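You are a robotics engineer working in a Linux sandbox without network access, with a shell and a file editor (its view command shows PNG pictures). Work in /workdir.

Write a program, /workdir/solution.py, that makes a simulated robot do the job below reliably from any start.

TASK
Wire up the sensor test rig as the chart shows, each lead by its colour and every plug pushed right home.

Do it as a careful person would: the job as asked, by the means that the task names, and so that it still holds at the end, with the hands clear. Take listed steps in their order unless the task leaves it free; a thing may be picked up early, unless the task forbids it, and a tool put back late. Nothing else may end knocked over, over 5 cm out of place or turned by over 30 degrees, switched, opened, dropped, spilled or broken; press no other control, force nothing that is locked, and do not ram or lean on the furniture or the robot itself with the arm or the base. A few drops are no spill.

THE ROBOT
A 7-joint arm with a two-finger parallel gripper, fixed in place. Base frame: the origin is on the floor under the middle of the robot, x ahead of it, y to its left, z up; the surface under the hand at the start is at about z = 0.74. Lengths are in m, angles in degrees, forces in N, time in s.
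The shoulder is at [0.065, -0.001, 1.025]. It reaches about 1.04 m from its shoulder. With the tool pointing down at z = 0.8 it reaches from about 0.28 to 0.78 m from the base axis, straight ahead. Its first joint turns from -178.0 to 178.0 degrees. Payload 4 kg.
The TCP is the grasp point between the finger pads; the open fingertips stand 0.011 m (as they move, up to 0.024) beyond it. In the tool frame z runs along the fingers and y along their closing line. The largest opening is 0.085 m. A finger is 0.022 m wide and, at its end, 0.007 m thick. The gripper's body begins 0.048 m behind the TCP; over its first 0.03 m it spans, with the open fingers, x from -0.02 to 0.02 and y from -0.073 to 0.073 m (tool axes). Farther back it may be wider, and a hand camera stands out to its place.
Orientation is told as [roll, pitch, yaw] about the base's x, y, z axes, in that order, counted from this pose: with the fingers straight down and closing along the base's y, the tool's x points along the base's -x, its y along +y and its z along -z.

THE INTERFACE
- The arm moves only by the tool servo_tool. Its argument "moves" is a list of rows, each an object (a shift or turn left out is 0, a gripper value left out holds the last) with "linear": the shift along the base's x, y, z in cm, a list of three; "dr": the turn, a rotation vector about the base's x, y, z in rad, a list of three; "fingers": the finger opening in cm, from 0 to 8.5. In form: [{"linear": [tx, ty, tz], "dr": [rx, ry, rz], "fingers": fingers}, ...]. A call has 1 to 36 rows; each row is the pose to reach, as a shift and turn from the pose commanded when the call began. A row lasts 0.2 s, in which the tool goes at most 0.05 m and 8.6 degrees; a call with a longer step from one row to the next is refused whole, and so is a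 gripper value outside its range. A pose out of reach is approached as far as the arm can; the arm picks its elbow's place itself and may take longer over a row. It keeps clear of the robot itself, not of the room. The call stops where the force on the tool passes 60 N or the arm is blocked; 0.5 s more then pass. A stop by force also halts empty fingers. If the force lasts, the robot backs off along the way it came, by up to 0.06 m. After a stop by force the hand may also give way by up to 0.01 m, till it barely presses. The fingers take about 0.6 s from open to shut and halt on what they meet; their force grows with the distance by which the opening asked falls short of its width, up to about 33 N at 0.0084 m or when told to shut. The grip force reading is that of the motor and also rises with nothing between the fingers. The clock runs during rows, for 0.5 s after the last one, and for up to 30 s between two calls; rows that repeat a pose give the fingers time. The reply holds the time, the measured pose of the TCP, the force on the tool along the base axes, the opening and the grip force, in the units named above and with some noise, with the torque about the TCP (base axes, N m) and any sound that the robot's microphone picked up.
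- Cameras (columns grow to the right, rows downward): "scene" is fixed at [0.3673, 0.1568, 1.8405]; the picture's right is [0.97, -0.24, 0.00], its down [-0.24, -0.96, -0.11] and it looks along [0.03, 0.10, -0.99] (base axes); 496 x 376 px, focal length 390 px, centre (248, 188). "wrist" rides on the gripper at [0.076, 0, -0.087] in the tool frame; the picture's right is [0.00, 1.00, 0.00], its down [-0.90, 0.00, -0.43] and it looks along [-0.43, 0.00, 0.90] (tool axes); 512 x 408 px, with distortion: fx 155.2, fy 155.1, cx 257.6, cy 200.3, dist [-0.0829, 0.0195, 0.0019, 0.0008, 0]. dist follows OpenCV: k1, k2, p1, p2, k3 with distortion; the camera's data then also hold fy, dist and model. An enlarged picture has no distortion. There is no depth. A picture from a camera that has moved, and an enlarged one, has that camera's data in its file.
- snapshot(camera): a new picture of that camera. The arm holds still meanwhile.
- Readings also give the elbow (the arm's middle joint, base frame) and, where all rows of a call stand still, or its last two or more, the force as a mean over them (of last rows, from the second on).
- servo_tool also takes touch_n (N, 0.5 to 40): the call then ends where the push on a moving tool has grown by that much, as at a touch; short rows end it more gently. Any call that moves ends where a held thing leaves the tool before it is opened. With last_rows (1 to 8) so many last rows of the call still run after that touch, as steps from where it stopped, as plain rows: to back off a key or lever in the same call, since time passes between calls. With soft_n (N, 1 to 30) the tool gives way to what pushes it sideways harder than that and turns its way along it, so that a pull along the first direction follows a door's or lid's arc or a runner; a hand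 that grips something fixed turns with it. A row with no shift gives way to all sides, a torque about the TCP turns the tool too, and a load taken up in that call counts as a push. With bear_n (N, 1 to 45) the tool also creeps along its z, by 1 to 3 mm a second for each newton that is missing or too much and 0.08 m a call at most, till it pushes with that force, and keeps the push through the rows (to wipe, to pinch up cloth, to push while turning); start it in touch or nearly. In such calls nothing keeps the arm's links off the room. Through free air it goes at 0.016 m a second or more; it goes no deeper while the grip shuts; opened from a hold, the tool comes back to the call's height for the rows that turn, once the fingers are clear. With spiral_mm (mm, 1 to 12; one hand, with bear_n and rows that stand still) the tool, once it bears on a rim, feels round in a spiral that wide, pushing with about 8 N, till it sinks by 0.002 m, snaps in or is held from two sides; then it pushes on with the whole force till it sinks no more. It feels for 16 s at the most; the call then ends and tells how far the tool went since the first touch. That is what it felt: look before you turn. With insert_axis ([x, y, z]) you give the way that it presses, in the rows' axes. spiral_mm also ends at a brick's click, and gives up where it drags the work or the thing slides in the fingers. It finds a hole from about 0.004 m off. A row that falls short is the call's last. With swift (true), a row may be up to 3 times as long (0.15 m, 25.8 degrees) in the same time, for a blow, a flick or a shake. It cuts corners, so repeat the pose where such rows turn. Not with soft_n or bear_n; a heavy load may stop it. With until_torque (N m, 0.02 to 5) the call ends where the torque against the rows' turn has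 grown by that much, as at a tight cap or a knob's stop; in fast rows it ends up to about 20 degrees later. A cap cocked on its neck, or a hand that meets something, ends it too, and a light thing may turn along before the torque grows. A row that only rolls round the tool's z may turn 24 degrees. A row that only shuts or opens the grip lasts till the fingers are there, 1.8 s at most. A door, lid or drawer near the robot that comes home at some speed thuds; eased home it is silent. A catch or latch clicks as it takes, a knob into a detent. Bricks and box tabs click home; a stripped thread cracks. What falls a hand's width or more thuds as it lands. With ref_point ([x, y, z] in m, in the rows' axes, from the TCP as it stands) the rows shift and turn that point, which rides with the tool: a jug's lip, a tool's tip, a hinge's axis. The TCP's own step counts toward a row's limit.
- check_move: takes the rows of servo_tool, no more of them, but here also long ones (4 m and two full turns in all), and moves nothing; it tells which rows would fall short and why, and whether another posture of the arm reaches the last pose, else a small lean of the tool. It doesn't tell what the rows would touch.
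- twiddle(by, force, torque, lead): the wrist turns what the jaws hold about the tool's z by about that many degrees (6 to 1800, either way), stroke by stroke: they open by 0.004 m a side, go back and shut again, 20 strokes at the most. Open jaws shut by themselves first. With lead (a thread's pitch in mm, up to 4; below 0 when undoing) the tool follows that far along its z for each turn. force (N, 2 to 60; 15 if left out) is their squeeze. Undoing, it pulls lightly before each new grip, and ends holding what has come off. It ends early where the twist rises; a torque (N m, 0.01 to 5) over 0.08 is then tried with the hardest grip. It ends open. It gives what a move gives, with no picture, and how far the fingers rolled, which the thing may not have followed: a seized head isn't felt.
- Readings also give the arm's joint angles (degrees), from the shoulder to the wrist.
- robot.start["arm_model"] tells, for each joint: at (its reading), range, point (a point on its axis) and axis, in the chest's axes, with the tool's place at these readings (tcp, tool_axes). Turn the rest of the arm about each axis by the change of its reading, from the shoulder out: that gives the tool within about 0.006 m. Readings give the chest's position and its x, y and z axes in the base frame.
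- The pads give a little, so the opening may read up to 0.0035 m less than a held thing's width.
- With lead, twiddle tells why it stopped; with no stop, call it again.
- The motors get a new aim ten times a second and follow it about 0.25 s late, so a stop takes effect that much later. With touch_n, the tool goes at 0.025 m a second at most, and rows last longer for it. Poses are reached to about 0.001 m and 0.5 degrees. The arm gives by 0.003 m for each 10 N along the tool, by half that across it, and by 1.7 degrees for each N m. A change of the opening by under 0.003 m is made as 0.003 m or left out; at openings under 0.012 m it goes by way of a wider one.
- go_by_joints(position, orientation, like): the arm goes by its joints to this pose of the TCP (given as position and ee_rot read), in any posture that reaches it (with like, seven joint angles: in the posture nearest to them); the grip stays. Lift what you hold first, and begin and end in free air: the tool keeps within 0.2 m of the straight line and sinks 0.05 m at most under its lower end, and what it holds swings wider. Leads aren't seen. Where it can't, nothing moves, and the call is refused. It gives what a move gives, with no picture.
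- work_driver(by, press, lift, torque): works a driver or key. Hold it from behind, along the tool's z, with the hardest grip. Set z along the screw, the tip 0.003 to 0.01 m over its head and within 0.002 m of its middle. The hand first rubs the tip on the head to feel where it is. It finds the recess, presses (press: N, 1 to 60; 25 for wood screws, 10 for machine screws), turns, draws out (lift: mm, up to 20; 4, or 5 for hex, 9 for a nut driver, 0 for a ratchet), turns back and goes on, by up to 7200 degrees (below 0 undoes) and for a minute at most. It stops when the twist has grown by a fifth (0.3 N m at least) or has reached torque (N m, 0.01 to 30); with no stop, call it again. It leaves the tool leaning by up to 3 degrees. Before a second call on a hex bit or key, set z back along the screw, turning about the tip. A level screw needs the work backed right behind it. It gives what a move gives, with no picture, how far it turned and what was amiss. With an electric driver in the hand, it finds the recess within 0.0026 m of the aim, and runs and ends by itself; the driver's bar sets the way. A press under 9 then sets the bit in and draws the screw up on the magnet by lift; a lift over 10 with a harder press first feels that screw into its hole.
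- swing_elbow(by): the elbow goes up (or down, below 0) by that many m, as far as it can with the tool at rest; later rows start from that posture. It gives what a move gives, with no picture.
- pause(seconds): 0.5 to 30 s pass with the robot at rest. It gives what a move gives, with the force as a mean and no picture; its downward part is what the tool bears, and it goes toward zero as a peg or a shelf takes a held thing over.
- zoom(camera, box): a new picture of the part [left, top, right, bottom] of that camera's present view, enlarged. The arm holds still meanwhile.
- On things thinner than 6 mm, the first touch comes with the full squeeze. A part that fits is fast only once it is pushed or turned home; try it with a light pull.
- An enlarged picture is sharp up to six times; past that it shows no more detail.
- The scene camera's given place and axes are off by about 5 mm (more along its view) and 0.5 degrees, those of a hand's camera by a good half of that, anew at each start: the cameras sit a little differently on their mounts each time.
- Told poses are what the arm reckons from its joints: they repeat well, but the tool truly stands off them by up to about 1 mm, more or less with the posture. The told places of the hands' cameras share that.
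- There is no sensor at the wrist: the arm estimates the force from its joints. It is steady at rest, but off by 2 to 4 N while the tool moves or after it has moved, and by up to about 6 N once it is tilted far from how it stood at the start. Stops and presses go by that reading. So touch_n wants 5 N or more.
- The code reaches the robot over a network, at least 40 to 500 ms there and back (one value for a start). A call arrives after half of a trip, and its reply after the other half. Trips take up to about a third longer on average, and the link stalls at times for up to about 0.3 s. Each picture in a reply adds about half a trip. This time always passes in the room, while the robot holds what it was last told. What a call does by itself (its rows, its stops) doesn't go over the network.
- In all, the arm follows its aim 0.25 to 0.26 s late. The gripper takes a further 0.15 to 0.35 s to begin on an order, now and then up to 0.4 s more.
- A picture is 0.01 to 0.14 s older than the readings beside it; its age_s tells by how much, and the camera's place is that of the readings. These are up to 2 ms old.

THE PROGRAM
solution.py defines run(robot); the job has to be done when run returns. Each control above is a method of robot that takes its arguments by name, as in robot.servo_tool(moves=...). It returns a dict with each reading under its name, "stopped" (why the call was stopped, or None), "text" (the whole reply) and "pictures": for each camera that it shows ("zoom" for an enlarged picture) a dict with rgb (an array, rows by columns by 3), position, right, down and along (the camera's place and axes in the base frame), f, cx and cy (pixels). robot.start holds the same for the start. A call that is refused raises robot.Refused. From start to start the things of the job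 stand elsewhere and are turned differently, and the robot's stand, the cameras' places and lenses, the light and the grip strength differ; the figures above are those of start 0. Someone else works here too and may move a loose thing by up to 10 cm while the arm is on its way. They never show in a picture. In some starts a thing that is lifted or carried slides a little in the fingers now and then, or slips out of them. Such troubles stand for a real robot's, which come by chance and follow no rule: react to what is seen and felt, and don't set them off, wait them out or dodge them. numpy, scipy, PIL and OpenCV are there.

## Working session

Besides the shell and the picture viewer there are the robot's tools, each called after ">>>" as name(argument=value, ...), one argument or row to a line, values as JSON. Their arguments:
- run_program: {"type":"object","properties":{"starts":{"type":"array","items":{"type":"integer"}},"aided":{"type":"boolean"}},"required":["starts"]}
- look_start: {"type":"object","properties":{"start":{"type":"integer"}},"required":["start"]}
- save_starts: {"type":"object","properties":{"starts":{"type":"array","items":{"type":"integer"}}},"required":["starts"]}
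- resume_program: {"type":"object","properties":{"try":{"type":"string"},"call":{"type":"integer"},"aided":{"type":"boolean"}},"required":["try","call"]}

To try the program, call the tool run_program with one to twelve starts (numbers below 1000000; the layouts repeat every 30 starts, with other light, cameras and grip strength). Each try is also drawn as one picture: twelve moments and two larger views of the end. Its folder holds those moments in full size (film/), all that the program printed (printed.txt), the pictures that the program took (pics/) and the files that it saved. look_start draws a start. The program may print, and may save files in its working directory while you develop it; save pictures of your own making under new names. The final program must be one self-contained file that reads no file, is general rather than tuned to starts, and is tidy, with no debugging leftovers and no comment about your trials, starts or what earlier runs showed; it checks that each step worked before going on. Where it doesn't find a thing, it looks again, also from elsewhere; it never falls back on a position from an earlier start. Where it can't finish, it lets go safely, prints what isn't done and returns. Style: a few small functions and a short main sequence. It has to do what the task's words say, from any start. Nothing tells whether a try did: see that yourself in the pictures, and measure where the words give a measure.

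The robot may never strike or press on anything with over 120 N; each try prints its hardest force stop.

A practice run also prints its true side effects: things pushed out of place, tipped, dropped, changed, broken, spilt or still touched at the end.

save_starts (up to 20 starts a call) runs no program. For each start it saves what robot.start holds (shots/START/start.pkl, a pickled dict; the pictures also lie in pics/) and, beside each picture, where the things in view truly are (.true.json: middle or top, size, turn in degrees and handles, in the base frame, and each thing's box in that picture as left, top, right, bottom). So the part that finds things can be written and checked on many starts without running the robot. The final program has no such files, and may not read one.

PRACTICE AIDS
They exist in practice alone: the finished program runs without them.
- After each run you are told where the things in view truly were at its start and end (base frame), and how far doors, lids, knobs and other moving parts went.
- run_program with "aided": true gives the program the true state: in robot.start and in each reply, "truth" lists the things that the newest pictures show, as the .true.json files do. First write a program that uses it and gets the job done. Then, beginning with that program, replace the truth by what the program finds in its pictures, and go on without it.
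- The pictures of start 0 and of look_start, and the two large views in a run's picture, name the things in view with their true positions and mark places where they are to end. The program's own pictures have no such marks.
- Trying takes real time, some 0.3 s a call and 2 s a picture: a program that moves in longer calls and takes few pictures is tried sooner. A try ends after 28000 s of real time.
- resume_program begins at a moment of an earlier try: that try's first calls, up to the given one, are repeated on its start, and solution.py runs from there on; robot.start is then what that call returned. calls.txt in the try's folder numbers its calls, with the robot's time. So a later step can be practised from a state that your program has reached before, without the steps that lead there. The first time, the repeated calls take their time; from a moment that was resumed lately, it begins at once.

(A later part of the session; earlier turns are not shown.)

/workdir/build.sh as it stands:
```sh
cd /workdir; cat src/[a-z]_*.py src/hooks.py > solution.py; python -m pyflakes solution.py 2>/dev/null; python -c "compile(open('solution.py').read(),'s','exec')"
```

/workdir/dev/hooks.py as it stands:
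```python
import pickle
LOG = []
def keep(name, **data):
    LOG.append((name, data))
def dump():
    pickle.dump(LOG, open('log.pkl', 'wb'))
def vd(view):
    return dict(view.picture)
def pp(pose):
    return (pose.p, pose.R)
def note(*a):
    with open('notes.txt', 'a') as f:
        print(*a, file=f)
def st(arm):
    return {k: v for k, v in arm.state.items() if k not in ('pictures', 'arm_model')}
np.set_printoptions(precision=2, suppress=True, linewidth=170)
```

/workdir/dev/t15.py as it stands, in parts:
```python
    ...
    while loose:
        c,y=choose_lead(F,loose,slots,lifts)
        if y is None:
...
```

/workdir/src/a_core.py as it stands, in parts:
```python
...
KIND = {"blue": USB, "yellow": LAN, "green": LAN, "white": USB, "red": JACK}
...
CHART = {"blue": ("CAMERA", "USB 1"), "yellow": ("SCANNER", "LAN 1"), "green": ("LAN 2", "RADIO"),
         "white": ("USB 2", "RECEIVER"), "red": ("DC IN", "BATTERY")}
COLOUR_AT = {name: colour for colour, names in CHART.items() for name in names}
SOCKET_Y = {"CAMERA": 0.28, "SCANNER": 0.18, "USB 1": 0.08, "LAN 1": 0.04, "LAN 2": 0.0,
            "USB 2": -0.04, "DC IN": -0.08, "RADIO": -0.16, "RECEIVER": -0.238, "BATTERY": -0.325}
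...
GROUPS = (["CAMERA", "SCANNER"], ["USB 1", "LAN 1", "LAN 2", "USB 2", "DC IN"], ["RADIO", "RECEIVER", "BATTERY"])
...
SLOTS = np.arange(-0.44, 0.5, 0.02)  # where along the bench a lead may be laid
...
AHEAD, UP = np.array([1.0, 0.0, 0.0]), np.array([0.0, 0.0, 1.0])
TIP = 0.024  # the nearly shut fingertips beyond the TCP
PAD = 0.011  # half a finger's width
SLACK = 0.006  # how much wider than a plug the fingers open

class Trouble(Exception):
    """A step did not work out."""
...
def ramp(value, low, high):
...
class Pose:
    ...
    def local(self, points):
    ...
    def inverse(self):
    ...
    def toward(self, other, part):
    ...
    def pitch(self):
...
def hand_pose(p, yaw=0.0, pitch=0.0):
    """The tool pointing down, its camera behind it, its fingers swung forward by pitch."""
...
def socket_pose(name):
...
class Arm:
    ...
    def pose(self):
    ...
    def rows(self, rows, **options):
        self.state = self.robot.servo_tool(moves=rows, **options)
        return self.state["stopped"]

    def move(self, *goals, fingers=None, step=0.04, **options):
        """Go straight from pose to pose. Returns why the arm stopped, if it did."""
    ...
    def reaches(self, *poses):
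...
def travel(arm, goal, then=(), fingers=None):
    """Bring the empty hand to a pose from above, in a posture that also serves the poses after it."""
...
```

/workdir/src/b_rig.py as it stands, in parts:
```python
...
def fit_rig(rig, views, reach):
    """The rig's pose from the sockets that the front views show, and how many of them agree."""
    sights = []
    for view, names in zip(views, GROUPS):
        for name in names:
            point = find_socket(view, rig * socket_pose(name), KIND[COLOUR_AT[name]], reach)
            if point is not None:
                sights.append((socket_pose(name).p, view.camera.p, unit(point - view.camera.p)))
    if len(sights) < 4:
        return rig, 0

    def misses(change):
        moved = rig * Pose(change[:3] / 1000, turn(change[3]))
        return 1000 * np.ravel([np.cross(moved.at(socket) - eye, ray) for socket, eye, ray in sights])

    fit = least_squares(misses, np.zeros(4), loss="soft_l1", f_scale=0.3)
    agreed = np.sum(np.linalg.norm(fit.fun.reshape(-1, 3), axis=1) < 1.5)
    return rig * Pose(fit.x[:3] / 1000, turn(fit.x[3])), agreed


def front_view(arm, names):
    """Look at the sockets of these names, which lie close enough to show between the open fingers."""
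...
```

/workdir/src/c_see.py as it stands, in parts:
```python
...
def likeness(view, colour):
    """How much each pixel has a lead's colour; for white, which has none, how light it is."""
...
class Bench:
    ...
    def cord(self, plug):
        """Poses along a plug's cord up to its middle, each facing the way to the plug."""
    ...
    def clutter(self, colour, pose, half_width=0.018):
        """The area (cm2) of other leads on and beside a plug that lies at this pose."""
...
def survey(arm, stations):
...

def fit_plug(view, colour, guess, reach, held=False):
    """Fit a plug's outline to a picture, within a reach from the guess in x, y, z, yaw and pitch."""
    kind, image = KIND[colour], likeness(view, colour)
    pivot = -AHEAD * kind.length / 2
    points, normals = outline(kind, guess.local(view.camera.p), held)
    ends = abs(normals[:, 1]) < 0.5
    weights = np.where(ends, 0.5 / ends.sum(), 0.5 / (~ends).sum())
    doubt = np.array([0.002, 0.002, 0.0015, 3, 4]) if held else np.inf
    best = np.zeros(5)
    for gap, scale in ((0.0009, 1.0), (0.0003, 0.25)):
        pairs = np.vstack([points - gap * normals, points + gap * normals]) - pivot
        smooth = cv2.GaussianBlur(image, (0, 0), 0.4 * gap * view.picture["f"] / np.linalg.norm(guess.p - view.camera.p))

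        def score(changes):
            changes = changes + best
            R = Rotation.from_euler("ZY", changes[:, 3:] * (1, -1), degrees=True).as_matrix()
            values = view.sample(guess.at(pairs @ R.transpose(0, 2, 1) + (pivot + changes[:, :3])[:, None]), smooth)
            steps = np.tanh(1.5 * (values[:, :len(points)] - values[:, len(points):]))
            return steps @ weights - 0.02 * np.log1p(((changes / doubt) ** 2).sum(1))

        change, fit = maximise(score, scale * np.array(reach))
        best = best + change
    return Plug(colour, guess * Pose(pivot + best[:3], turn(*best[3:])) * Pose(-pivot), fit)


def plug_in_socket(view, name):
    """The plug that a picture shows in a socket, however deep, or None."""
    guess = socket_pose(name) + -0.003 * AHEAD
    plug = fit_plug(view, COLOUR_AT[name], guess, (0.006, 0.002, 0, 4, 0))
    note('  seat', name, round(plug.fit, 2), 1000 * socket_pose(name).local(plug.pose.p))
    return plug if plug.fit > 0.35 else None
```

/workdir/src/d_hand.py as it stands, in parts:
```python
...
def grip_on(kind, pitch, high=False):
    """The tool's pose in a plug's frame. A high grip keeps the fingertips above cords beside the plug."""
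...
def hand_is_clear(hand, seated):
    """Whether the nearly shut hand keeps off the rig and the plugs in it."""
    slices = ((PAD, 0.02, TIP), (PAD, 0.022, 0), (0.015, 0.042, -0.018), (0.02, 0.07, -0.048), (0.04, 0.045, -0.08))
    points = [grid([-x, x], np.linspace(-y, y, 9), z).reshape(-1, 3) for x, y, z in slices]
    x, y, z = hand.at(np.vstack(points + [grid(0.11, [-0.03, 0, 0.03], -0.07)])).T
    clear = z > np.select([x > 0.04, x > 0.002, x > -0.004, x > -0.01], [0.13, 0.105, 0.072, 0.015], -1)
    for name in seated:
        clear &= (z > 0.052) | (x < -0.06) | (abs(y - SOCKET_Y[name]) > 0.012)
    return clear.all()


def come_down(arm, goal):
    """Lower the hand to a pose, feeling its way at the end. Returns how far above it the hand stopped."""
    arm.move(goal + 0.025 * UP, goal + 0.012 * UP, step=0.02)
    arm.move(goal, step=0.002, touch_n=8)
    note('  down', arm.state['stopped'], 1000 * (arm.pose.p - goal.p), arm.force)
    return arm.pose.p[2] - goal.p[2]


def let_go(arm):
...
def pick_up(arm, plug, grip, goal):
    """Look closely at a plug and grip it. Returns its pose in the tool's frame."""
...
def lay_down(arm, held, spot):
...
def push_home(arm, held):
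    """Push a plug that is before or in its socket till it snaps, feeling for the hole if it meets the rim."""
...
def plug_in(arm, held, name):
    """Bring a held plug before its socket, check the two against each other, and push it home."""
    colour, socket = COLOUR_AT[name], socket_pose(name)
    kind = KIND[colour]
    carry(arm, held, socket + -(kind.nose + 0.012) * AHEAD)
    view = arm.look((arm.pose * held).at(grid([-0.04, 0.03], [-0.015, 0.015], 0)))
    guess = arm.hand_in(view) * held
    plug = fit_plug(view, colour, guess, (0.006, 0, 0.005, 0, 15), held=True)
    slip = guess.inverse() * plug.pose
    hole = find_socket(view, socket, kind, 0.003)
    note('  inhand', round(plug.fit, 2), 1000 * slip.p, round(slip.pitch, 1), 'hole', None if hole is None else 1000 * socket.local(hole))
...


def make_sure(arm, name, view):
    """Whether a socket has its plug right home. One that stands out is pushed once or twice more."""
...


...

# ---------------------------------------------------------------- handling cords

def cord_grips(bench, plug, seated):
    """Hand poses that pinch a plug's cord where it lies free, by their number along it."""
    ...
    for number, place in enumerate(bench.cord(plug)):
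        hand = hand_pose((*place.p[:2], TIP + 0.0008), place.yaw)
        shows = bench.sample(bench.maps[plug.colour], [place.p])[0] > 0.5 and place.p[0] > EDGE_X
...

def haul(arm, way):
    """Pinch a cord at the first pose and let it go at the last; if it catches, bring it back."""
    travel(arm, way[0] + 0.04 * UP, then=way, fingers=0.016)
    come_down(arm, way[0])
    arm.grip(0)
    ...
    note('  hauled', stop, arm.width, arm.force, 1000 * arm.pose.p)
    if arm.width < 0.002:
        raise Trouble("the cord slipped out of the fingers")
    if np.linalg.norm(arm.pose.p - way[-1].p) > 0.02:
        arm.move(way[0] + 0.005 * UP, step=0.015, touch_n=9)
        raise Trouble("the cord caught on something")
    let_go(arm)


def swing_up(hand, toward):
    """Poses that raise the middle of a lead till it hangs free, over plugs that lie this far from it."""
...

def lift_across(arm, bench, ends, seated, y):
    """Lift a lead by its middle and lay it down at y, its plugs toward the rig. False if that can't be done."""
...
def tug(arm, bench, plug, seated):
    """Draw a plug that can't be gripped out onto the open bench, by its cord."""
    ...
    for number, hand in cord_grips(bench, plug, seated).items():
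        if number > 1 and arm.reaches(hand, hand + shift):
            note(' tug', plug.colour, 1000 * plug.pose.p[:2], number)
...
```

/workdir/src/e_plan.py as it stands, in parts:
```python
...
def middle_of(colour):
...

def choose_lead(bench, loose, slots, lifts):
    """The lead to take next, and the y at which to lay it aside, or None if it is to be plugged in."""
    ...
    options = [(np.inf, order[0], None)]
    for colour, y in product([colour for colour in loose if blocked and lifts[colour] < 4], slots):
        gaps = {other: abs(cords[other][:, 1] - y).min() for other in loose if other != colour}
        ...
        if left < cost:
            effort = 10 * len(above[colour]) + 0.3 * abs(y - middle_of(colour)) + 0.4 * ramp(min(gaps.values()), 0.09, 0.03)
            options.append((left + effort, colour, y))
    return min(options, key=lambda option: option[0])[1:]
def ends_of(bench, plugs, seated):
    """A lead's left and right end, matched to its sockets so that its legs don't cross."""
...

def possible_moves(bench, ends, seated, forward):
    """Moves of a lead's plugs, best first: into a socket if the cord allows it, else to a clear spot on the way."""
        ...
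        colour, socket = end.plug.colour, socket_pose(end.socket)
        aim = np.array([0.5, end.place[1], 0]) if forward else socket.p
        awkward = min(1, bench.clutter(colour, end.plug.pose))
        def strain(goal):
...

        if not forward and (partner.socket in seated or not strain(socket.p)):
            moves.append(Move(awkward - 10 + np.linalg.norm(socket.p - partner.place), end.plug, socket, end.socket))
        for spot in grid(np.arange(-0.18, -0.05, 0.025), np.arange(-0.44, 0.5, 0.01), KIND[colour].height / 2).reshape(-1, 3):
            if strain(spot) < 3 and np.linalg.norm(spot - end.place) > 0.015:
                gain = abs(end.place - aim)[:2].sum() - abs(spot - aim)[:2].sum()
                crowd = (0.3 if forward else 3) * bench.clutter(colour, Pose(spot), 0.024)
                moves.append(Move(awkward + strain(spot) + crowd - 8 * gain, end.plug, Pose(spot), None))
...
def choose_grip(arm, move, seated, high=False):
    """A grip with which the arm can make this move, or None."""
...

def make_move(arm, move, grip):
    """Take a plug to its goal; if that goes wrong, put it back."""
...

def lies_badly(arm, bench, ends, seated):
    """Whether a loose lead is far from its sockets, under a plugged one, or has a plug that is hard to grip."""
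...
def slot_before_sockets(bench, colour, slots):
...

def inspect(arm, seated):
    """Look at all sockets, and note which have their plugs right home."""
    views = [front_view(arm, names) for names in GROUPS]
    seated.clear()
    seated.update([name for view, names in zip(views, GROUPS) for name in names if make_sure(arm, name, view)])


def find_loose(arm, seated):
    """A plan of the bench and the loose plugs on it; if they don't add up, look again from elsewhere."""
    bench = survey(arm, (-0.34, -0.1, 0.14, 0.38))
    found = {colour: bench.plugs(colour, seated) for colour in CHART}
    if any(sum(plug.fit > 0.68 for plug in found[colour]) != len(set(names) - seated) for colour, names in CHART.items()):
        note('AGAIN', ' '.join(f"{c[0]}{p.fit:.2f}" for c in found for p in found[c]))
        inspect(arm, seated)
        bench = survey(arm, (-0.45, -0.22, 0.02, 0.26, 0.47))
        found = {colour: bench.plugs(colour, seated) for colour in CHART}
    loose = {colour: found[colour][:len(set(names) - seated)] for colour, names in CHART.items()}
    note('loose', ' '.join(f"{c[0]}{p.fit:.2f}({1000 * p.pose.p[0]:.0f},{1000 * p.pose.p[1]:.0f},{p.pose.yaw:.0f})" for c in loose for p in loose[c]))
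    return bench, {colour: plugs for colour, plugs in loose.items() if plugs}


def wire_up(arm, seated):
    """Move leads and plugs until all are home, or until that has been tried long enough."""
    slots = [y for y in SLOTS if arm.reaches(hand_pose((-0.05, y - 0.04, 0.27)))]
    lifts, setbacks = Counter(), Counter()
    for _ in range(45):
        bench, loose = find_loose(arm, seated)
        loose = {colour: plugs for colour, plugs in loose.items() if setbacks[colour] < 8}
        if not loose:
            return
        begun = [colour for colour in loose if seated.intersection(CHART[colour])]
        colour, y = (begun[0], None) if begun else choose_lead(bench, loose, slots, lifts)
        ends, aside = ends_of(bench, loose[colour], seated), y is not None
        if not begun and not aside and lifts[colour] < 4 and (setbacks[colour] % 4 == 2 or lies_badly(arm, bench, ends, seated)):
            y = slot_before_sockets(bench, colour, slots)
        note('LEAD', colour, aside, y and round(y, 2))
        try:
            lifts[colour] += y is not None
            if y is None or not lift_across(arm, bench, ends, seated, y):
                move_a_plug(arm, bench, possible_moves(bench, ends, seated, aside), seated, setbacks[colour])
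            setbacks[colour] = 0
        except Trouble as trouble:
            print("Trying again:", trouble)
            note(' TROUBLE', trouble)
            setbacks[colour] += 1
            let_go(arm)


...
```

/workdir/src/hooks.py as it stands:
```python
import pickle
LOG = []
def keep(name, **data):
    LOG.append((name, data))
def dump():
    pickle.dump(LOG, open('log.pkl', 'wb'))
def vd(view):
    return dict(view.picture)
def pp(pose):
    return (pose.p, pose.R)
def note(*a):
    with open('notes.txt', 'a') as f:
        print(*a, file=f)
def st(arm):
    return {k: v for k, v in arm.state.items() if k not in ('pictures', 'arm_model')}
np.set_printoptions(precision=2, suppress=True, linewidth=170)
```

```bash
cd /workdir; python - <<'E'
s=open('src/c_see.py').read()
s=s.replace('''def fit_plug(view, colour, guess, reach, held=False):
    """Fit a plug's outline to a picture, within a reach from the guess in x, y, z, yaw and pitch."""
    kind, image = KIND[colour], likeness(view, colour)
''','''def fit_plug(view, colour, guess, reach, held=False, weight=1):
    """Fit a plug's outline to a picture, within a reach from the guess in x, y, z, yaw and pitch."""
    kind, image = KIND[colour], weight * likeness(view, colour)
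''')
a=s.index('def plug_in_socket')
s=s[:a]+'''def plug_in_socket(arm, name):
    """Look at a socket. Returns how far its plug stands out, or None if it has none."""
    colour, view = COLOUR_AT[name], front_view(arm, [name])
    light = cv2.GaussianBlur(view.rgb.max(-1), (0, 0), 0.7).astype(np.float32)
    coloured = light[likeness(view, colour) > 0.8]
    not_glow = ramp(light / np.percentile(coloured, 75), 0.15, 0.55) if colour != "white" and coloured.size else 1
    guess = socket_pose(name) + -0.003 * AHEAD
    plug = fit_plug(view, colour, guess, (0.006, 0.002, 0, 4, 0), weight=np.float32(not_glow))
    note('  seat', name, round(plug.fit, 2), 1000 * socket_pose(name).local(plug.pose.p))
    keep('seated', pic=vd(view), socket=name)
    return -plug.pose.p[0] if plug.fit > 0.5 else None


'''
open('src/c_see.py','w').write(s)

s=open('src/a_core.py').read()
s=s.replace('''        return self.state["stopped"]

    def move''','''        if self.state["stopped"] and 'as much as was asked' not in self.state["stopped"]: note('  STOP', self.state["stopped"], self.pose.p, self.state['time_s'])
        return self.state["stopped"]

    def move''')
open('src/a_core.py','w').write(s)

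s=open('src/d_hand.py').read()
s=s.replace('''    arm.move(goal + 0.025 * UP, goal + 0.012 * UP, step=0.02)
    arm.move(goal, step=0.002, touch_n=8)
''','''    if not arm.move(goal + 0.025 * UP, goal + 0.01 * UP, step=0.005, touch_n=8):
        arm.move(goal, step=0.002, touch_n=8)
''')
s=s.replace("(z > 0.052) | (x < -0.06)","(z > 0.052) | (x < -0.042)")
s=s.replace('''    plug = fit_plug(view, colour, guess, (0.006, 0, 0.005, 0, 15), held=True)
''','''    reach = (0, 0, 0.005, 0, 0) if colour == "white" else (0.006, 0, 0.005, 0, 15)  # white's rear end hardly shows
    plug = fit_plug(view, colour, guess, reach, held=True)
''')
a=s.index('def make_sure'); b=s.index('# ---------------------------------------------------------------- handling cords')
s=s[:a]+'''def make_sure(arm, name):
    """Whether a socket has its plug right home. One that stands out is pushed once or twice more."""
    kind, socket = KIND[COLOUR_AT[name]], socket_pose(name)
    gap = plug_in_socket(arm, name)
    for _ in range(2):
        if gap is None or gap < HOME:
            break
        grip = grip_on(kind, next((pitch for pitch in (15, 5) if arm.reaches(socket * grip_on(kind, pitch))), 25))
        hand = (socket + -gap * AHEAD) * grip
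        travel(arm, hand + 0.035 * UP, then=[hand], fingers=kind.width + SLACK)
        come_down(arm, hand)
        arm.grip(0)
        push_home(arm, grip.inverse())
        let_go(arm)
        gap = plug_in_socket(arm, name)
    return gap is not None and gap < HOME


'''+s[b:]
s=s.replace("hand_pose((*place.p[:2], TIP + 0.0008), place.yaw)","hand_pose((*place.p[:2], TIP - 0.0003), place.yaw)")
s=s.replace('''    if arm.width < 0.002:
        raise Trouble("the cord slipped out of the fingers")
    if np.linalg.norm(arm.pose.p - way[-1].p) > 0.02:
        arm.move(way[0] + 0.005 * UP, step=0.015, touch_n=9)
''','''    if np.linalg.norm(arm.pose.p - way[-1].p) > 0.02:
        if arm.width < 0.002:
            raise Trouble("the cord slipped out of the fingers")
        arm.move(way[0] + 0.005 * UP, step=0.015, touch_n=9)
''')
s=s.replace("if number > 1 and arm","if number > 3 and arm")
a=s.index('def lift_across'); b=s.index('def tug')
s=s[:a]+'''def way_across(arm, bench, ends, seated, y):
    """The hand's way to lift a lead by its middle and lay it down at y with its plugs toward the rig, or None."""
    plugs = np.mean([end.place for end in ends], axis=0)
    options = [(abs(number - 32), hand, end.side) for end in ends if end.plug
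               for number, hand in cord_grips(bench, end.plug, seated).items() if number > 27]
    for _, grip, side in sorted(options, key=lambda option: option[0])[::2]:
        for forward, x, flip in product((0.85, 0.4), (-0.265, -0.235), (0, 180)):
            start, end = hand_pose(grip.p, grip.yaw + flip), hand_pose((x, y, TIP + 0.004), 90 * side + flip)
            way = swing_up(start, forward * (plugs - grip.p) * (1, 1, 0)) + swing_up(end, 0.19 * AHEAD)[::-1]
            if arm.reaches(way[0], way[-1], way[4], way[5], way[4].toward(way[5], 0.5)):
                return way
    return None


'''+s[b:]
s=s.replace('''    travel(arm, way[0] + 0.04 * UP, then=way, fingers=0.016)
''','''    note(' haul', 1000 * way[0].p[:2], round(way[0].yaw), '->', 1000 * way[-1].p[:2], 't', arm.state['time_s'])
    travel(arm, way[0] + 0.04 * UP, then=way, fingers=0.016)
''')
open('src/d_hand.py','w').write(s)
s=open('src/a_core.py').read()
s=s.replace("SLACK = 0.006","HOME = 0.002  # a plug seen to stand out less than this has snapped in\nSLACK = 0.006")
open('src/a_core.py','w').write(s)

s=open('src/e_plan.py').read()
s=s.replace("def choose_lead(bench, loose, slots, lifts):","def choose_lead(bench, loose, slots, efforts):")
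s=s.replace("for colour, y in product([colour for colour in loose if blocked and lifts[colour] < 4], slots):","for colour, y in product(efforts if blocked else (), slots):")
s=s.replace("effort = 10 * len(above[colour]) + 0.3 * abs(y - middle_of(colour)) + 0.4 * ramp(min(gaps.values()), 0.09, 0.03)\n            options.append((left + effort, colour, y))",
"crowd = sum(ramp(gap, 0.085, 0.03) for gap in gaps.values())\n            effort = efforts[colour] + 10 * len(above[colour]) + 1.3 * crowd ** 2 + 0.3 * abs(y - middle_of(colour))\n            options.append((left + effort, colour, y))")
s=s.replace("def possible_moves(bench, ends, seated, forward):","def possible_moves(bench, ends, seated, aside):")
s=s.replace("aim = np.array([0.5, end.place[1], 0]) if forward else socket.p","aim = socket.p if aside is None else np.array([0, aside, 0])")
s=s.replace("if not forward and (partner","if aside is None and (partner")
s=s.replace("np.arange(-0.18, -0.05, 0.025)","np.arange(-0.17, -0.04, 0.025)")
s=s.replace("crowd = (0.3 if forward else 3) * bench","crowd = 3 * bench")
a=s.index('def make_move'); b=s.index('def lies_badly')
s=s[:a]+'''def make_move(arm, move, grip, spare):
    """Take a plug to its goal; if that goes wrong, lay it on a spare spot or back where it was."""
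    note(' move', move.plug.colour, 1000 * move.plug.pose.p[:2], round(move.plug.pose.yaw), '->', move.socket or 1000 * move.goal.p[:2], 'cost', round(float(move.cost), 1), 'pitch', round(-grip.pitch), 't', arm.state['time_s'])
    held = pick_up(arm, move.plug, grip, move.goal)
    origin = arm.pose * held
    try:
        if move.socket:
            plug_in(arm, held, move.socket)
        else:
            lay_down(arm, held, move.goal)
    except Trouble:
        if arm.width > 0.005:
            at_socket = np.linalg.norm((arm.pose * held).p - move.goal.p) < 0.04
            reachable = (spot for spot in spare if at_socket and arm.joints.strain(arm.frame * spot * grip, arm.side) <= 45)
            lay_down(arm, held, next(reachable, origin))
        raise


def move_a_plug(arm, bench, moves, seated, misses):
    """Make the best move that the arm can make; after misses try a high grip, and then the cord."""
    plug = moves[0].plug
    moves = [move for move in moves if move.plug is plug][:30]
    covered = bench.clutter(plug.colour, plug.pose, 0.003) > 0.15
    high = bench.clutter(plug.colour, plug.pose) > 0.15 or misses % 4 == 2
    for move in () if covered or misses % 4 == 3 else moves:
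        grip = None if high and move.socket else choose_grip(arm, move, seated, high)
        if grip is not None:
            make_move(arm, move, grip, [other.goal for other in moves if not other.socket and hand_is_clear(other.goal * grip, seated)])
            if move.socket and make_sure(arm, move.socket):
                seated.add(move.socket)
            return
    tug(arm, bench, plug, seated)


'''+s[b:]
s=s.replace('''    views = [front_view(arm, names) for names in GROUPS]
    seated.clear()
    seated.update([name for view, names in zip(views, GROUPS) for name in names if make_sure(arm, name, view)])
''','''    for name in names:
        if make_sure(arm, name):
            seated.add(name)
        else:
            seated.discard(name)
''').replace('''def inspect(arm, seated):
    """Look at all sockets,''','''def inspect(arm, seated, names):
    """Look at these sockets,''')
s=s.replace('''            if move.socket and make_sure(arm, move.socket):
                seated.add(move.socket)
''','''            inspect(arm, seated, [move.socket] if move.socket else [])
''')
a=s.index('def find_loose'); b=s.index('def run')
s=s[:a]+'''def find_loose(arm, seated):
    """A plan of the bench and the loose plugs on it; if they don't add up, look again from elsewhere."""
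    for stations in ((-0.34, -0.1, 0.14, 0.38), (-0.45, -0.22, 0.02, 0.26, 0.47)):
        bench, loose, doubtful = survey(arm, stations), {}, []
        for colour, names in CHART.items():
            found, wanted = bench.plugs(colour, seated), len(set(names) - seated)
            loose[colour] = found[:wanted]
            if sum(plug.fit > 0.62 for plug in found) < wanted or sum(plug.fit > 0.72 for plug in found) > wanted:
                doubtful += names
        note('loose', doubtful, ' '.join(f"{c[0]}{p.fit:.2f}({1000 * p.pose.p[0]:.0f},{1000 * p.pose.p[1]:.0f},{p.pose.yaw:.0f})" for c in loose for p in loose[c]))
        if not doubtful or len(stations) > 4:
            return bench, {colour: plugs for colour, plugs in loose.items() if plugs}
        inspect(arm, seated, doubtful)


def wire_up(arm, seated):
    """Move leads and plugs until all are home, or until that has been tried long enough."""
    slots = [y for y in SLOTS if arm.reaches(hand_pose((-0.075, y, 0.285)))]
    lifts, misses, turns = Counter(), Counter(), Counter()
    while True:
        bench, loose = find_loose(arm, seated)
        loose = {colour: plugs for colour, plugs in loose.items() if turns[colour] < 18}
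        if not loose:
            return
        ends = {colour: ends_of(bench, plugs, seated) for colour, plugs in loose.items()}
        begun = [colour for colour in loose if seated.intersection(CHART[colour])]
        efforts = {colour: 0.3 * lifts[colour] + (way_across(arm, bench, ends[colour], seated, 0.35) is None)
                   for colour in loose if not begun and lifts[colour] < 4 and turns[colour] < 8}
        colour, aside = (begun[0], None) if begun else choose_lead(bench, loose, slots, efforts)
        y = aside
        if colour in efforts and aside is None and (misses[colour] % 4 == 2 or lies_badly(arm, bench, ends[colour], seated)):
            y = slot_before_sockets(bench, colour, slots)
        way = None if y is None else way_across(arm, bench, ends[colour], seated, y)
        note('LEAD', colour, aside is not None, y and round(y, 2))
        turns[colour] += 1
        try:
            if way:
                lifts[colour] += 1
                haul(arm, way)
            else:
                move_a_plug(arm, bench, possible_moves(bench, ends[colour], seated, aside), seated, misses[colour])
            misses[colour] = 0
        except Trouble as trouble:
            print("Trying again:", trouble)
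            note(' TROUBLE', trouble)
            misses[colour] += 1
            let_go(arm)


'''+s[b:]
s=s.replace("        inspect(arm, seated)\n    except","        inspect(arm, seated, SOCKET_Y)\n    except")
s=s.replace('            print("Trying again:", trouble)\n','')
open('src/e_plan.py','w').write(s)
s=open('dev/t15.py').read()
s=s.replace("lift_across","way_across").replace("hand_pose((-0.05, y - 0.04, 0.27))","hand_pose((-0.075, y, 0.285))").replace("choose_lead(F,loose,slots,lifts)","choose_lead(F,loose,slots,{c:.3*lifts[c]+(c[0].upper() not in can and not lifts[c]) for c in loose if lifts[c]<4})")
open('dev/t15.py','w').write(s)
E
sh build.sh; python dev/t15.py
```

```text
0 -0.36 BYGWR by-wr b@-0.32 g w y b r 1.9
1 -0.32 BYG-R b-g-- b@0.30 w@-0.24 g w r y b 2.0
2 -0.28 --GWR b--w- r g@0.46 b@0.22 w b g y 1.9
3 -0.34 BYG-R b-gw- r@-0.32 g@0.42 w@-0.04 y b w g r 2.2
4 -0.2 BYGW- b---- b@0.40 g@0.00 r g w y b 1.9
5 -0.34 --G-R ---w- b@0.42 g r y@-0.32 w b y 1.9
7 -0.32 BYGWR b--w- w@0.44 g@-0.18 y b g r w 2.0
8 -0.38 B--WR b--w- b@0.32 g r y@-0.32 w b y 1.8
13 -0.28 -YGWR ---w- b@0.46 w@0.12 r@-0.24 g r w y b 2.0
15 -0.28 --GW- ---wr b@0.46 g r w y b 2.5
19 -0.32 -YG-R b--w- r@-0.32 b@0.34 g@0.48 r w g y b 2.0
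```

```bash
cd /workdir && sh build.sh && wc -l src/*.py solution.py && cat src/a_core.py src/b_rig.py
```

```text
   352 src/a_core.py
   120 src/b_rig.py
   174 src/c_see.py
   194 src/d_hand.py
   220 src/e_plan.py
    16 src/hooks.py
  1076 solution.py
  2152 total
"""Wire up the sensor test rig: five leads, ten plugs, each found by eye and pushed home.

Leads are taken topmost first, and one that lies where another's loop will hang is laid aside
beforehand, so that no cord gets hooked round another.
"""
from collections import Counter, namedtuple
from itertools import combinations, permutations, product

import cv2
import numpy as np
from scipy.optimize import least_squares
from scipy.spatial.transform import Rotation

# Rig frame: origin on the bench under socket LAN 2, x into the fronts, y to the left, z up.
# Plug frame: origin in the middle of the shoulder between body and nose, x along the nose, z up.
Kind = namedtuple("Kind", "length width height rounding nose hole")
USB = Kind(0.028, 0.016, 0.0085, 0.0013, 0.009, (0.0132, 0.0056))
LAN = Kind(0.0258, 0.0139, 0.012, 0.0013, 0.013, (0.0129, 0.0092))
JACK = Kind(0.027, 0.011, 0.011, 0.0027, 0.010, (0.0065, 0.0065))
KIND = {"blue": USB, "yellow": LAN, "green": LAN, "white": USB, "red": JACK}
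TINTS = {"blue": (-0.5, 0.63), "yellow": (0.21, -1.28), "green": (-0.85, -0.55), "red": (1.09, -0.12)}

# The chart: each lead's two sockets, the left one first.
CHART = {"blue": ("CAMERA", "USB 1"), "yellow": ("SCANNER", "LAN 1"), "green": ("LAN 2", "RADIO"),
         "white": ("USB 2", "RECEIVER"), "red": ("DC IN", "BATTERY")}
COLOUR_AT = {name: colour for colour, names in CHART.items() for name in names}
SOCKET_Y = {"CAMERA": 0.28, "SCANNER": 0.18, "USB 1": 0.08, "LAN 1": 0.04, "LAN 2": 0.0,
            "USB 2": -0.04, "DC IN": -0.08, "RADIO": -0.16, "RECEIVER": -0.238, "BATTERY": -0.325}
SOCKET_Z = 0.042
GROUPS = (["CAMERA", "SCANNER"], ["USB 1", "LAN 1", "LAN 2", "USB 2", "DC IN"], ["RADIO", "RECEIVER", "BATTERY"])
BOARD_Y = (-0.365, 0.32)
BENCH_Z = 0.74
EDGE_X = -0.29  # just short of the bench's front edge
SLOTS = np.arange(-0.44, 0.5, 0.02)  # where along the bench a lead may be laid

FINGERS_DOWN = np.diag([-1.0, 1.0, -1.0])
AHEAD, UP = np.array([1.0, 0.0, 0.0]), np.array([0.0, 0.0, 1.0])
TIP = 0.024  # the nearly shut fingertips beyond the TCP
PAD = 0.011  # half a finger's width
HOME = 0.002  # a plug seen to stand out less than this has snapped in
SLACK = 0.006  # how much wider than a plug the fingers open


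class Trouble(Exception):
    """A step did not work out."""


# ---------------------------------------------------------------- geometry

def turn(yaw=0.0, pitch=0.0):
    """Rotation by yaw about z, with x raised by pitch (degrees)."""
    return Rotation.from_euler("ZY", [yaw, -pitch], degrees=True).as_matrix()


def wrap(angle):
    return (angle + 180) % 360 - 180


def ramp(value, low, high):
    return np.clip((value - low) / (high - low), 0, 1)


def unit(vector):
    return vector / np.linalg.norm(vector)


def grid(xs, ys, zs):
    """Points on a plane: one of the three is a single number."""
    return np.stack(np.meshgrid(xs, ys, zs, indexing="ij"), -1).squeeze()


class Pose:
    def __init__(self, p=(0, 0, 0), R=np.eye(3)):
        self.p, self.R = np.array(p, float), R

    def at(self, points):
        return np.asarray(points) @ self.R.T + self.p

    def local(self, points):
        return (np.asarray(points) - self.p) @ self.R

    def __mul__(self, other):
        return Pose(self.at(other.p), self.R @ other.R)

    def __add__(self, shift):
        return Pose(self.p + shift, self.R)

    def inverse(self):
        return Pose(self.local((0, 0, 0)), self.R.T)

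    def toward(self, other, part):
        spin = Rotation.from_matrix(other.R @ self.R.T).as_rotvec()
        return Pose(self.p + part * (other.p - self.p), Rotation.from_rotvec(part * spin).as_matrix() @ self.R)

    @property
    def yaw(self):
        return np.degrees(np.arctan2(-self.R[0, 1], self.R[1, 1]))

    @property
    def pitch(self):
        return np.degrees(np.arcsin(self.R[2, 0]))


def hand_pose(p, yaw=0.0, pitch=0.0):
    """The tool pointing down, its camera behind it, its fingers swung forward by pitch."""
    return Pose(p, turn(yaw, pitch) @ FINGERS_DOWN)


def socket_pose(name):
    return Pose((0, SOCKET_Y[name], SOCKET_Z))


def maximise(score, spread, rounds=9, count=700):
    """The offsets from zero that a batch score likes best, and their score (cross-entropy search)."""
    random = np.random.default_rng(0)
    spread = np.asarray(spread, float)
    tries = random.uniform(-1, 1, (4 * count, len(spread)))
    for _ in range(rounds):
        values = score(tries * spread)
        order = np.argsort(-values)[:count // 16]
        elite, top = tries[order], values[order[0]]
        noise = random.normal(size=(count, len(elite))) @ (elite - elite.mean(0)) / len(elite) ** 0.5
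        parents = elite[random.integers(len(elite) // 3, size=count)]
        tries = np.vstack([elite, np.clip(parents + 0.7 * noise, -1.2, 1.2)])
    return elite[0] * spread, top


# ---------------------------------------------------------------- pictures

class View:
    """A picture with its camera's pose in a frame (axes right, down, along), and the bench's grey."""

    def __init__(self, picture, frame, mount_error=Pose(), grey=None):
        self.picture, self.rgb, self.grey = picture, np.asarray(picture["rgb"]), grey
        axes = np.column_stack([picture[name] for name in ("right", "down", "along")])
        self.camera = frame.inverse() * Pose(picture["position"], axes) * mount_error

    def project(self, points):
        q, lens = self.camera.local(points), self.picture
        depth = np.maximum(q[..., 2], 1e-3)
        x, y = q[..., 0] / depth, q[..., 1] / depth
        if "dist" in lens:
            k1, k2, p1, p2, k3 = lens["dist"]
            r = x * x + y * y
            x, y = x * k + 2 * p1 * x * y + p2 * (r + 2 * x * x), y * k + 2 * p2 * x * y + p1 * (r + 2 * y * y)
        return np.stack([lens["cx"] + lens["f"] * x, lens["cy"] + lens.get("fy", lens["f"]) * y], -1)

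    def shows(self, points):
        pixels = self.project(points)
        return ((pixels > 0) & (pixels < self.rgb.shape[1::-1])).all(-1)

    def sample(self, points, image=None, border=cv2.BORDER_REPLICATE):
        """The picture, or an image made from it, at a two-dimensional array of points."""
        pixels = np.clip(self.project(points) - 0.5, -9, 9999).astype(np.float32)
        return cv2.remap(self.rgb if image is None else image, pixels, None, cv2.INTER_LINEAR, borderMode=border)


def log_light(image, blur=0.7):
    return cv2.GaussianBlur(np.log(image.astype(np.float32) + 12), (0, 0), blur)


def tints(rgb, grey):
    """Log red and blue against green, and log brightness, all relative to the bench's grey."""
    c = np.log((rgb.astype(np.float32) + 6) / (grey + 6))
    return c[..., 0] - c[..., 1], c[..., 2] - c[..., 1], c.mean(-1)


def bench_grey(rgb):
    pixels = rgb.reshape(-1, 3)
    pixels = pixels[pixels.min(1) > 20]
    return np.median(pixels, 0).astype(np.float32) if len(pixels) else np.full(3, 128, np.float32)


def disc(size):
    return cv2.getStructuringElement(cv2.MORPH_ELLIPSE, (int(size) | 1,) * 2)


# ---------------------------------------------------------------- the arm

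class Joints:
    """The arm's kinematics, to choose a posture: the last joint's stop lies amid the work."""

    def __init__(self, start):
        model, chest = start["arm_model"], np.array(start["chest position"])
        self.zero, self.limits = np.array(model["at"]), np.array(model["range"])
        self.points, self.axes = np.array(model["point"]) + chest, np.array(model["axis"])
        self.tool = Pose(model["tcp"] + chest, np.array(model["tool_axes"]).T)

    def forward(self, angles):
        link, axes, points = Pose(), [], []
        turns = Rotation.from_rotvec(self.axes * np.radians(angles - self.zero)[:, None]).as_matrix()
        for axis, point, R in zip(self.axes, self.points, turns):
            axes.append(link.R @ axis)
            points.append(link.at(point))
            link = link * Pose(point - R @ point, R)
        tool = link * self.tool
        return tool, np.vstack([np.cross(axes, tool.p - points).T, np.transpose(axes)])

    def bearing(self, point):
        return np.degrees(np.arctan2(*(point - self.points[0])[1::-1]))

    def solve(self, goal, swing):
        """Joint angles for a pose with joint 3 at swing, joint 7 counted from 0 to 360; or None."""
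        bearing = self.bearing(goal.p)
        angles = np.array([bearing + 0.6 * swing, 45, swing, 90, 0, 45, 180 + wrap(goal.yaw - bearing)])
        free = [0, 1, 3, 4, 5, 6]
        for _ in range(25):
            tool, jacobian = self.forward(angles)
            error = np.r_[goal.p - tool.p, Rotation.from_matrix(goal.R @ tool.R.T).as_rotvec()]
            if np.abs(error).max() < 1e-3:
                inside = (angles > self.limits[:, 0] + 3) & (angles < self.limits[:, 1] - 3)
                return angles if inside[:6].all() and angles[3] > 14 else None
            J = jacobian[:, free]
            step = np.linalg.solve(J.T @ J + 1e-4 * np.eye(6), J.T @ error)
            angles[free] += np.degrees(step / max(1, np.abs(step).max() / 0.4))
        return None

    def strain(self, goal, side):
        """The elbow swing that a pose needs with joint 7 on this side (1 or -1) of its stop."""
        for swing in range(0, 61, 15):
            angles = self.solve(goal, -side * swing)
            if angles is None and swing == 0:
                break
            if angles is not None and 8 < side * (180 - angles[6]) < 340:
                return swing
        return np.inf


class Arm:
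    """The robot, with all poses and forces in one frame: the rig's, once that is known."""
    CAMERA = Pose((0.0763, -0.0001, -0.0862), np.array([[0, -0.902, -0.4316], [1, 0, 0], [0, -0.4316, 0.902]]))

    def __init__(self, robot):
        self.robot, self.state, self.joints = robot, robot.start, Joints(robot.start)
        self.frame, self.mount_error, self.grey = Pose((0, 0, BENCH_Z)), Pose(), None

    @property
    def pose(self):
        R = Rotation.from_euler("xyz", self.state["ee_rot"], degrees=True).as_matrix()
        return self.frame.inverse() * Pose(self.state["position"], R @ FINGERS_DOWN)

    @property
    def force(self):
        return self.state["contact_force"] @ self.frame.R

    @property
    def width(self):
        return self.state["grip_width"]

    @property
    def side(self):
        return 1 if self.state["joint angles"][6] > 0 else -1

    def rows(self, rows, **options):
        self.state = self.robot.servo_tool(moves=rows, **options)
        if self.state["stopped"] and 'as much as was asked' not in self.state["stopped"]: note('  STOP', self.state["stopped"], self.pose.p, self.state['time_s'])
        return self.state["stopped"]

    def move(self, *goals, fingers=None, step=0.04, **options):
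        """Go straight from pose to pose. Returns why the arm stopped, if it did."""
        path = [self.pose]
        for goal in goals:
            here = path[-1]
            angle = Rotation.from_matrix(goal.R @ here.R.T).magnitude()
            count = int(max(np.linalg.norm(goal.p - here.p) / step, angle / 0.13)) + 1
            path += [here.toward(goal, (k + 1) / count) for k in range(count)]
        for first in range(1, len(path), 36):
            start = path[first - 1]
            rows = [{"linear": list(100 * self.frame.R @ (pose.p - start.p)),
                     "dr": list(self.frame.R @ Rotation.from_matrix(pose.R @ start.R.T).as_rotvec())}
                    for pose in path[first:first + 36]]
            if fingers is not None:
                rows[0]["fingers"] = 100 * fingers
            if self.rows(rows, **options):
                break
        return self.state["stopped"]

    def grip(self, width):
        self.rows([{"fingers": 100 * min(width, 0.085)}] * 2)

    def best_side(self, *poses):
        """The side of joint 7's stop from which all poses are reached best, and the strain there."""
        strains = {1: 0, -1: 0}
        for side in strains:
            for pose in poses:
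                if strains[side] < np.inf:
                    strains[side] = max(strains[side], self.joints.strain(self.frame * pose, side))
        side = min(strains, key=lambda s: strains[s] - (20 if s == self.side else 0))
        return side, strains[side]

    def reaches(self, *poses):
        return self.best_side(*poses)[1] <= 45

    def unwind(self, side, place):
        """Take up an easy posture at a place in free air, unless the present one will do."""
        if side == self.side and abs(self.state["joint angles"][2]) < 40:
            return
        self.move(Pose(place, self.pose.R))
        place = self.frame.at(place)
        yaw = self.joints.bearing(place) - 25 * side
        like = self.joints.solve(hand_pose(place, yaw), 0)
        self.state = self.robot.go_by_joints(position=list(place), orientation=[0, 0, yaw], like=list(wrap(like)))

    def look(self, points=None):
        """A picture from the hand: the whole view, or enlarged so that it just holds the points."""
        if points is None:
            picture = self.robot.snapshot(camera="wrist")["pictures"]["wrist"]
        else:
            whole = View(self.robot.start["pictures"]["wrist"], self.frame)
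            whole.camera = self.pose * self.CAMERA * self.mount_error
            size = np.array(whole.rgb.shape[1::-1])
            pixels = np.clip(whole.project(np.reshape(points, (-1, 3))), 0, size)
            half = size / 2 * np.clip(np.max(np.ptp(pixels, axis=0) / size), 1 / 6, 0.9)
            middle = np.clip((pixels.min(0) + pixels.max(0)) / 2, half, size - half)
            picture = self.robot.zoom(camera="wrist", box=np.r_[middle - half, middle + half].tolist())["pictures"]["zoom"]
        return View(picture, self.frame, self.mount_error, self.grey)

    def hand_in(self, view):
        """The tool's pose as it was for a picture."""
        return view.camera * (self.CAMERA * self.mount_error).inverse()


def travel(arm, goal, then=(), fingers=None):
    """Bring the empty hand to a pose from above, in a posture that also serves the poses after it."""
    side, strain = arm.best_side(goal, *then)
    if np.isinf(strain):
        raise Trouble("out of the arm's reach")

    def raised(pose):
        return pose + UP * max(0, 0.15 - pose.p[2])

    if arm.pose.p[2] < 0.14:
        arm.move(raised(arm.pose))
    arm.unwind(side, (-0.14, 0, 0.21))
    arm.move(raised(goal), goal, fingers=fingers)
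    if np.linalg.norm(arm.pose.p - goal.p) > 0.01:
        note('  short', arm.state['stopped'], arm.pose.p - goal.p, arm.state['joint angles'])
        raise Trouble("the arm fell short of its goal")


def look_from(arm, pose, points=None):
    """A picture from a pose high above the bench, or from as near it as the arm comes."""
    inward = unit(np.r_[(np.array([-0.14, 0, 0]) - pose.p)[:2], 0] + 1e-6)
    for _ in range(12):
        if arm.reaches(pose):
            break
        pose = pose + 0.02 * inward
    travel(arm, pose, fingers=0.085)
    return arm.look(points)


# ---------------------------------------------------------------- finding the rig

def match_rig(view, middle, reach, yaws, cell):
    """Slide the rig's coloured parts over a plan view. Returns the best pose and how well it fits."""
    steps = np.arange(-reach - 0.45, reach + 0.45, cell)
    low, top = (view.sample(grid(middle[0] + steps, middle[1] + steps, z), border=cv2.BORDER_CONSTANT)
                for z in (0.009, 0.068))
    core = slice(len(steps) // 4, -len(steps) // 4)
    grey = bench_grey(low[core, core])
    red, blue, light = tints(top, grey)
    maps = {"teal": ramp(-red, 0.25, 0.5) * ramp(abs(blue), 0.35, 0.2),
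            "white": ramp(light, 0.15, 0.4), "dark": ramp(-light, 0.3, 0.6) * top.any(-1)}
    maps = {name: cv2.blur(image, (int(0.05 / cell) | 1,) * 2) for name, image in maps.items()}
    red, blue, _ = tints(low, grey)
    maps["wood"] = cv2.GaussianBlur(ramp(red, 0.03, 0.2) * ramp(red, 0.7, 0.5) * ramp(-blue, 0.08, 0.35), (0, 0), 0.8)
    marks = [("teal", 0.037, -0.325, 6), ("teal", -0.05, -0.325, -2), ("teal", 0.125, -0.325, -2),
             ("teal", 0.037, -0.41, -2), ("white", 0.035, -0.16, 2), ("white", 0.03, -0.238, 2), ("dark", 0.035, 0.18, 2)]
    marks += [("wood", x, y, weight) for y in np.linspace(-0.35, 0.31, 14) for x, weight in ((-0.004, 0.7), (-0.025, -0.5))]
    border, best = int(0.45 / cell), (Pose(), 0)
    size = len(steps) - 2 * border
    for yaw in yaws:
        total, R = np.zeros((size, size), np.float32), turn(yaw)
        for name, x, y, weight in marks:
            i, j = np.round(R[:2, :2] @ (x, y) / cell).astype(int) + border
            total += weight * maps[name][i:i + size, j:j + size]
        i, j = np.unravel_index(total.argmax(), total.shape)
        if total[i, j] > best[1]:
            best = Pose((middle[0] + steps[i + border], middle[1] + steps[j + border], 0), R), total[i, j]
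    return best


def find_socket(view, socket, kind, reach):
    """Where a dark hole with a light rim shows in the plane of the front near a socket, or None."""
    cell = 0.00012
    ring = np.arange(-70, 71) * cell
    y, z = np.meshgrid(ring, ring, indexing="ij")
    out_y, out_z = abs(y) - kind.hole[0] / 2, abs(z) - kind.hole[1] / 2
    out = np.hypot(y, z) - kind.hole[0] / 2 if kind is JACK else np.maximum(out_y, out_z)
    rim, inner = np.exp(-((out - 0.0004) / 0.0004) ** 2), np.exp(-((out + 0.0005) / 0.0004) ** 2)
    steps = np.arange(-70 - int(reach / cell), 71 + int(reach / cell)) * cell
    front = view.sample(socket.at(grid(0, steps, steps)), log_light(view.rgb.min(-1), 0.6))
    upright, sides = out_y > out_z, []
    for part in (upright & (y > 0), upright & (y < 0), ~upright & (z > 0), ~upright & (z < 0)):
        kernel = rim * part / (rim * part).sum() - inner * part / (inner * part).sum()
        sides.append(cv2.matchTemplate(front, kernel.astype(np.float32), cv2.TM_CCORR))
    sides = np.sort(sides, axis=0)
    score = (sides[0] + 2 * sides[1] + sides[2]) / 4
    i, j = np.unravel_index(score.argmax(), score.shape)
    return socket.at((0, steps[70 + i], steps[70 + j])) if score[i, j] > 0.12 else None


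def fit_rig(rig, views, reach):
    """The rig's pose from the sockets that the front views show, and how many of them agree."""
    sights = []
    for view, names in zip(views, GROUPS):
        for name in names:
            point = find_socket(view, rig * socket_pose(name), KIND[COLOUR_AT[name]], reach)
            if point is not None:
                sights.append((socket_pose(name).p, view.camera.p, unit(point - view.camera.p)))
    if len(sights) < 4:
        return rig, 0

    def misses(change):
        moved = rig * Pose(change[:3] / 1000, turn(change[3]))
        return 1000 * np.ravel([np.cross(moved.at(socket) - eye, ray) for socket, eye, ray in sights])

    fit = least_squares(misses, np.zeros(4), loss="soft_l1", f_scale=0.3)
    agreed = np.sum(np.linalg.norm(fit.fun.reshape(-1, 3), axis=1) < 1.5)
    return rig * Pose(fit.x[:3] / 1000, turn(fit.x[3])), agreed


def front_view(arm, names):
    """Look at the sockets of these names, which lie close enough to show between the open fingers."""
    ys = [SOCKET_Y[name] for name in names]
    return look_from(arm, hand_pose((-0.05, np.mean(ys), 0.125), pitch=12),
                     grid([-0.03, 0], [min(ys) - 0.025, max(ys) + 0.025], [0.035, 0.06]))


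def calibrate(arm):
    """Learn how the hand's camera sits, from the open fingers' edges, and the bench's grey behind them."""
    edges = [((PAD, 0.045, 0.0107), (PAD, 0.0485, 0.0107), (0, 0, 1)),
             ((0.007, 0.0425, 0.0107), (-0.007, 0.0425, 0.0107), (0, -1, 0)),
             ((-PAD, 0.0425, 0.005), (-PAD, 0.0425, -0.013), (0, -1, 0))]
    inside, outside = (np.vstack([(np.linspace(a, b, 10) + gap * np.array(normal)) * (1, side, 1)
                                  for a, b, normal in edges for side in (1, -1)]) for gap in (-3e-4, 3e-4))
    for y in (0.05, -0.15, 0.25):
        pose = hand_pose((-0.16, y, 0.10), pitch=-10)
        view = look_from(arm, pose, pose.at(grid([-0.015, 0.015], [-0.055, 0.055], 0.011)))
        hand, arm.grey = arm.hand_in(view), bench_grey(view.rgb)
        light = cv2.GaussianBlur(np.sqrt(view.rgb.astype(np.float32).mean(-1)), (0, 0), 1)

        def score(shifts):
            bench, finger = (view.sample(hand.at(points) - (shifts @ view.camera.R.T)[:, None], light)
                             for points in (outside, inside))
            return np.minimum(bench - finger, 3).mean(1)

        shift, fit = maximise(score, (0.008, 0.008, 0.011), rounds=12)
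        note('calib', 1000 * shift, fit)
        if fit > 1:
            arm.mount_error = arm.mount_error * Pose(shift)
            return


def find_rig(arm):
    """Set the arm's frame to the rig's: roughly from the scene, then from above, then by the sockets."""
    rig, fit = match_rig(View(arm.robot.start["pictures"]["scene"], arm.frame), (0.45, 0), 0.6, np.arange(-120, 120, 1.5), 0.004)
    note('scene', fit)
    arm.frame *= rig
    rig, fit = match_rig(look_from(arm, hand_pose((-0.14, 0, 0.24), pitch=10)), (0, 0), 0.06, np.arange(-7, 7, 0.4), 0.002)
    note('wrist', fit)
    arm.frame *= rig
    calibrate(arm)
    views, rig = [front_view(arm, names) for names in GROUPS], Pose()
    for reach in (0.012, 0.003):
        rig, agreed = fit_rig(rig, views, reach)
    arm.frame *= rig
    note('rig', arm.frame.p * 1000, arm.frame.yaw, agreed)
    keep('rig', p=arm.frame.p, R=arm.frame.R, me=arm.mount_error.p, grey=arm.grey)
```

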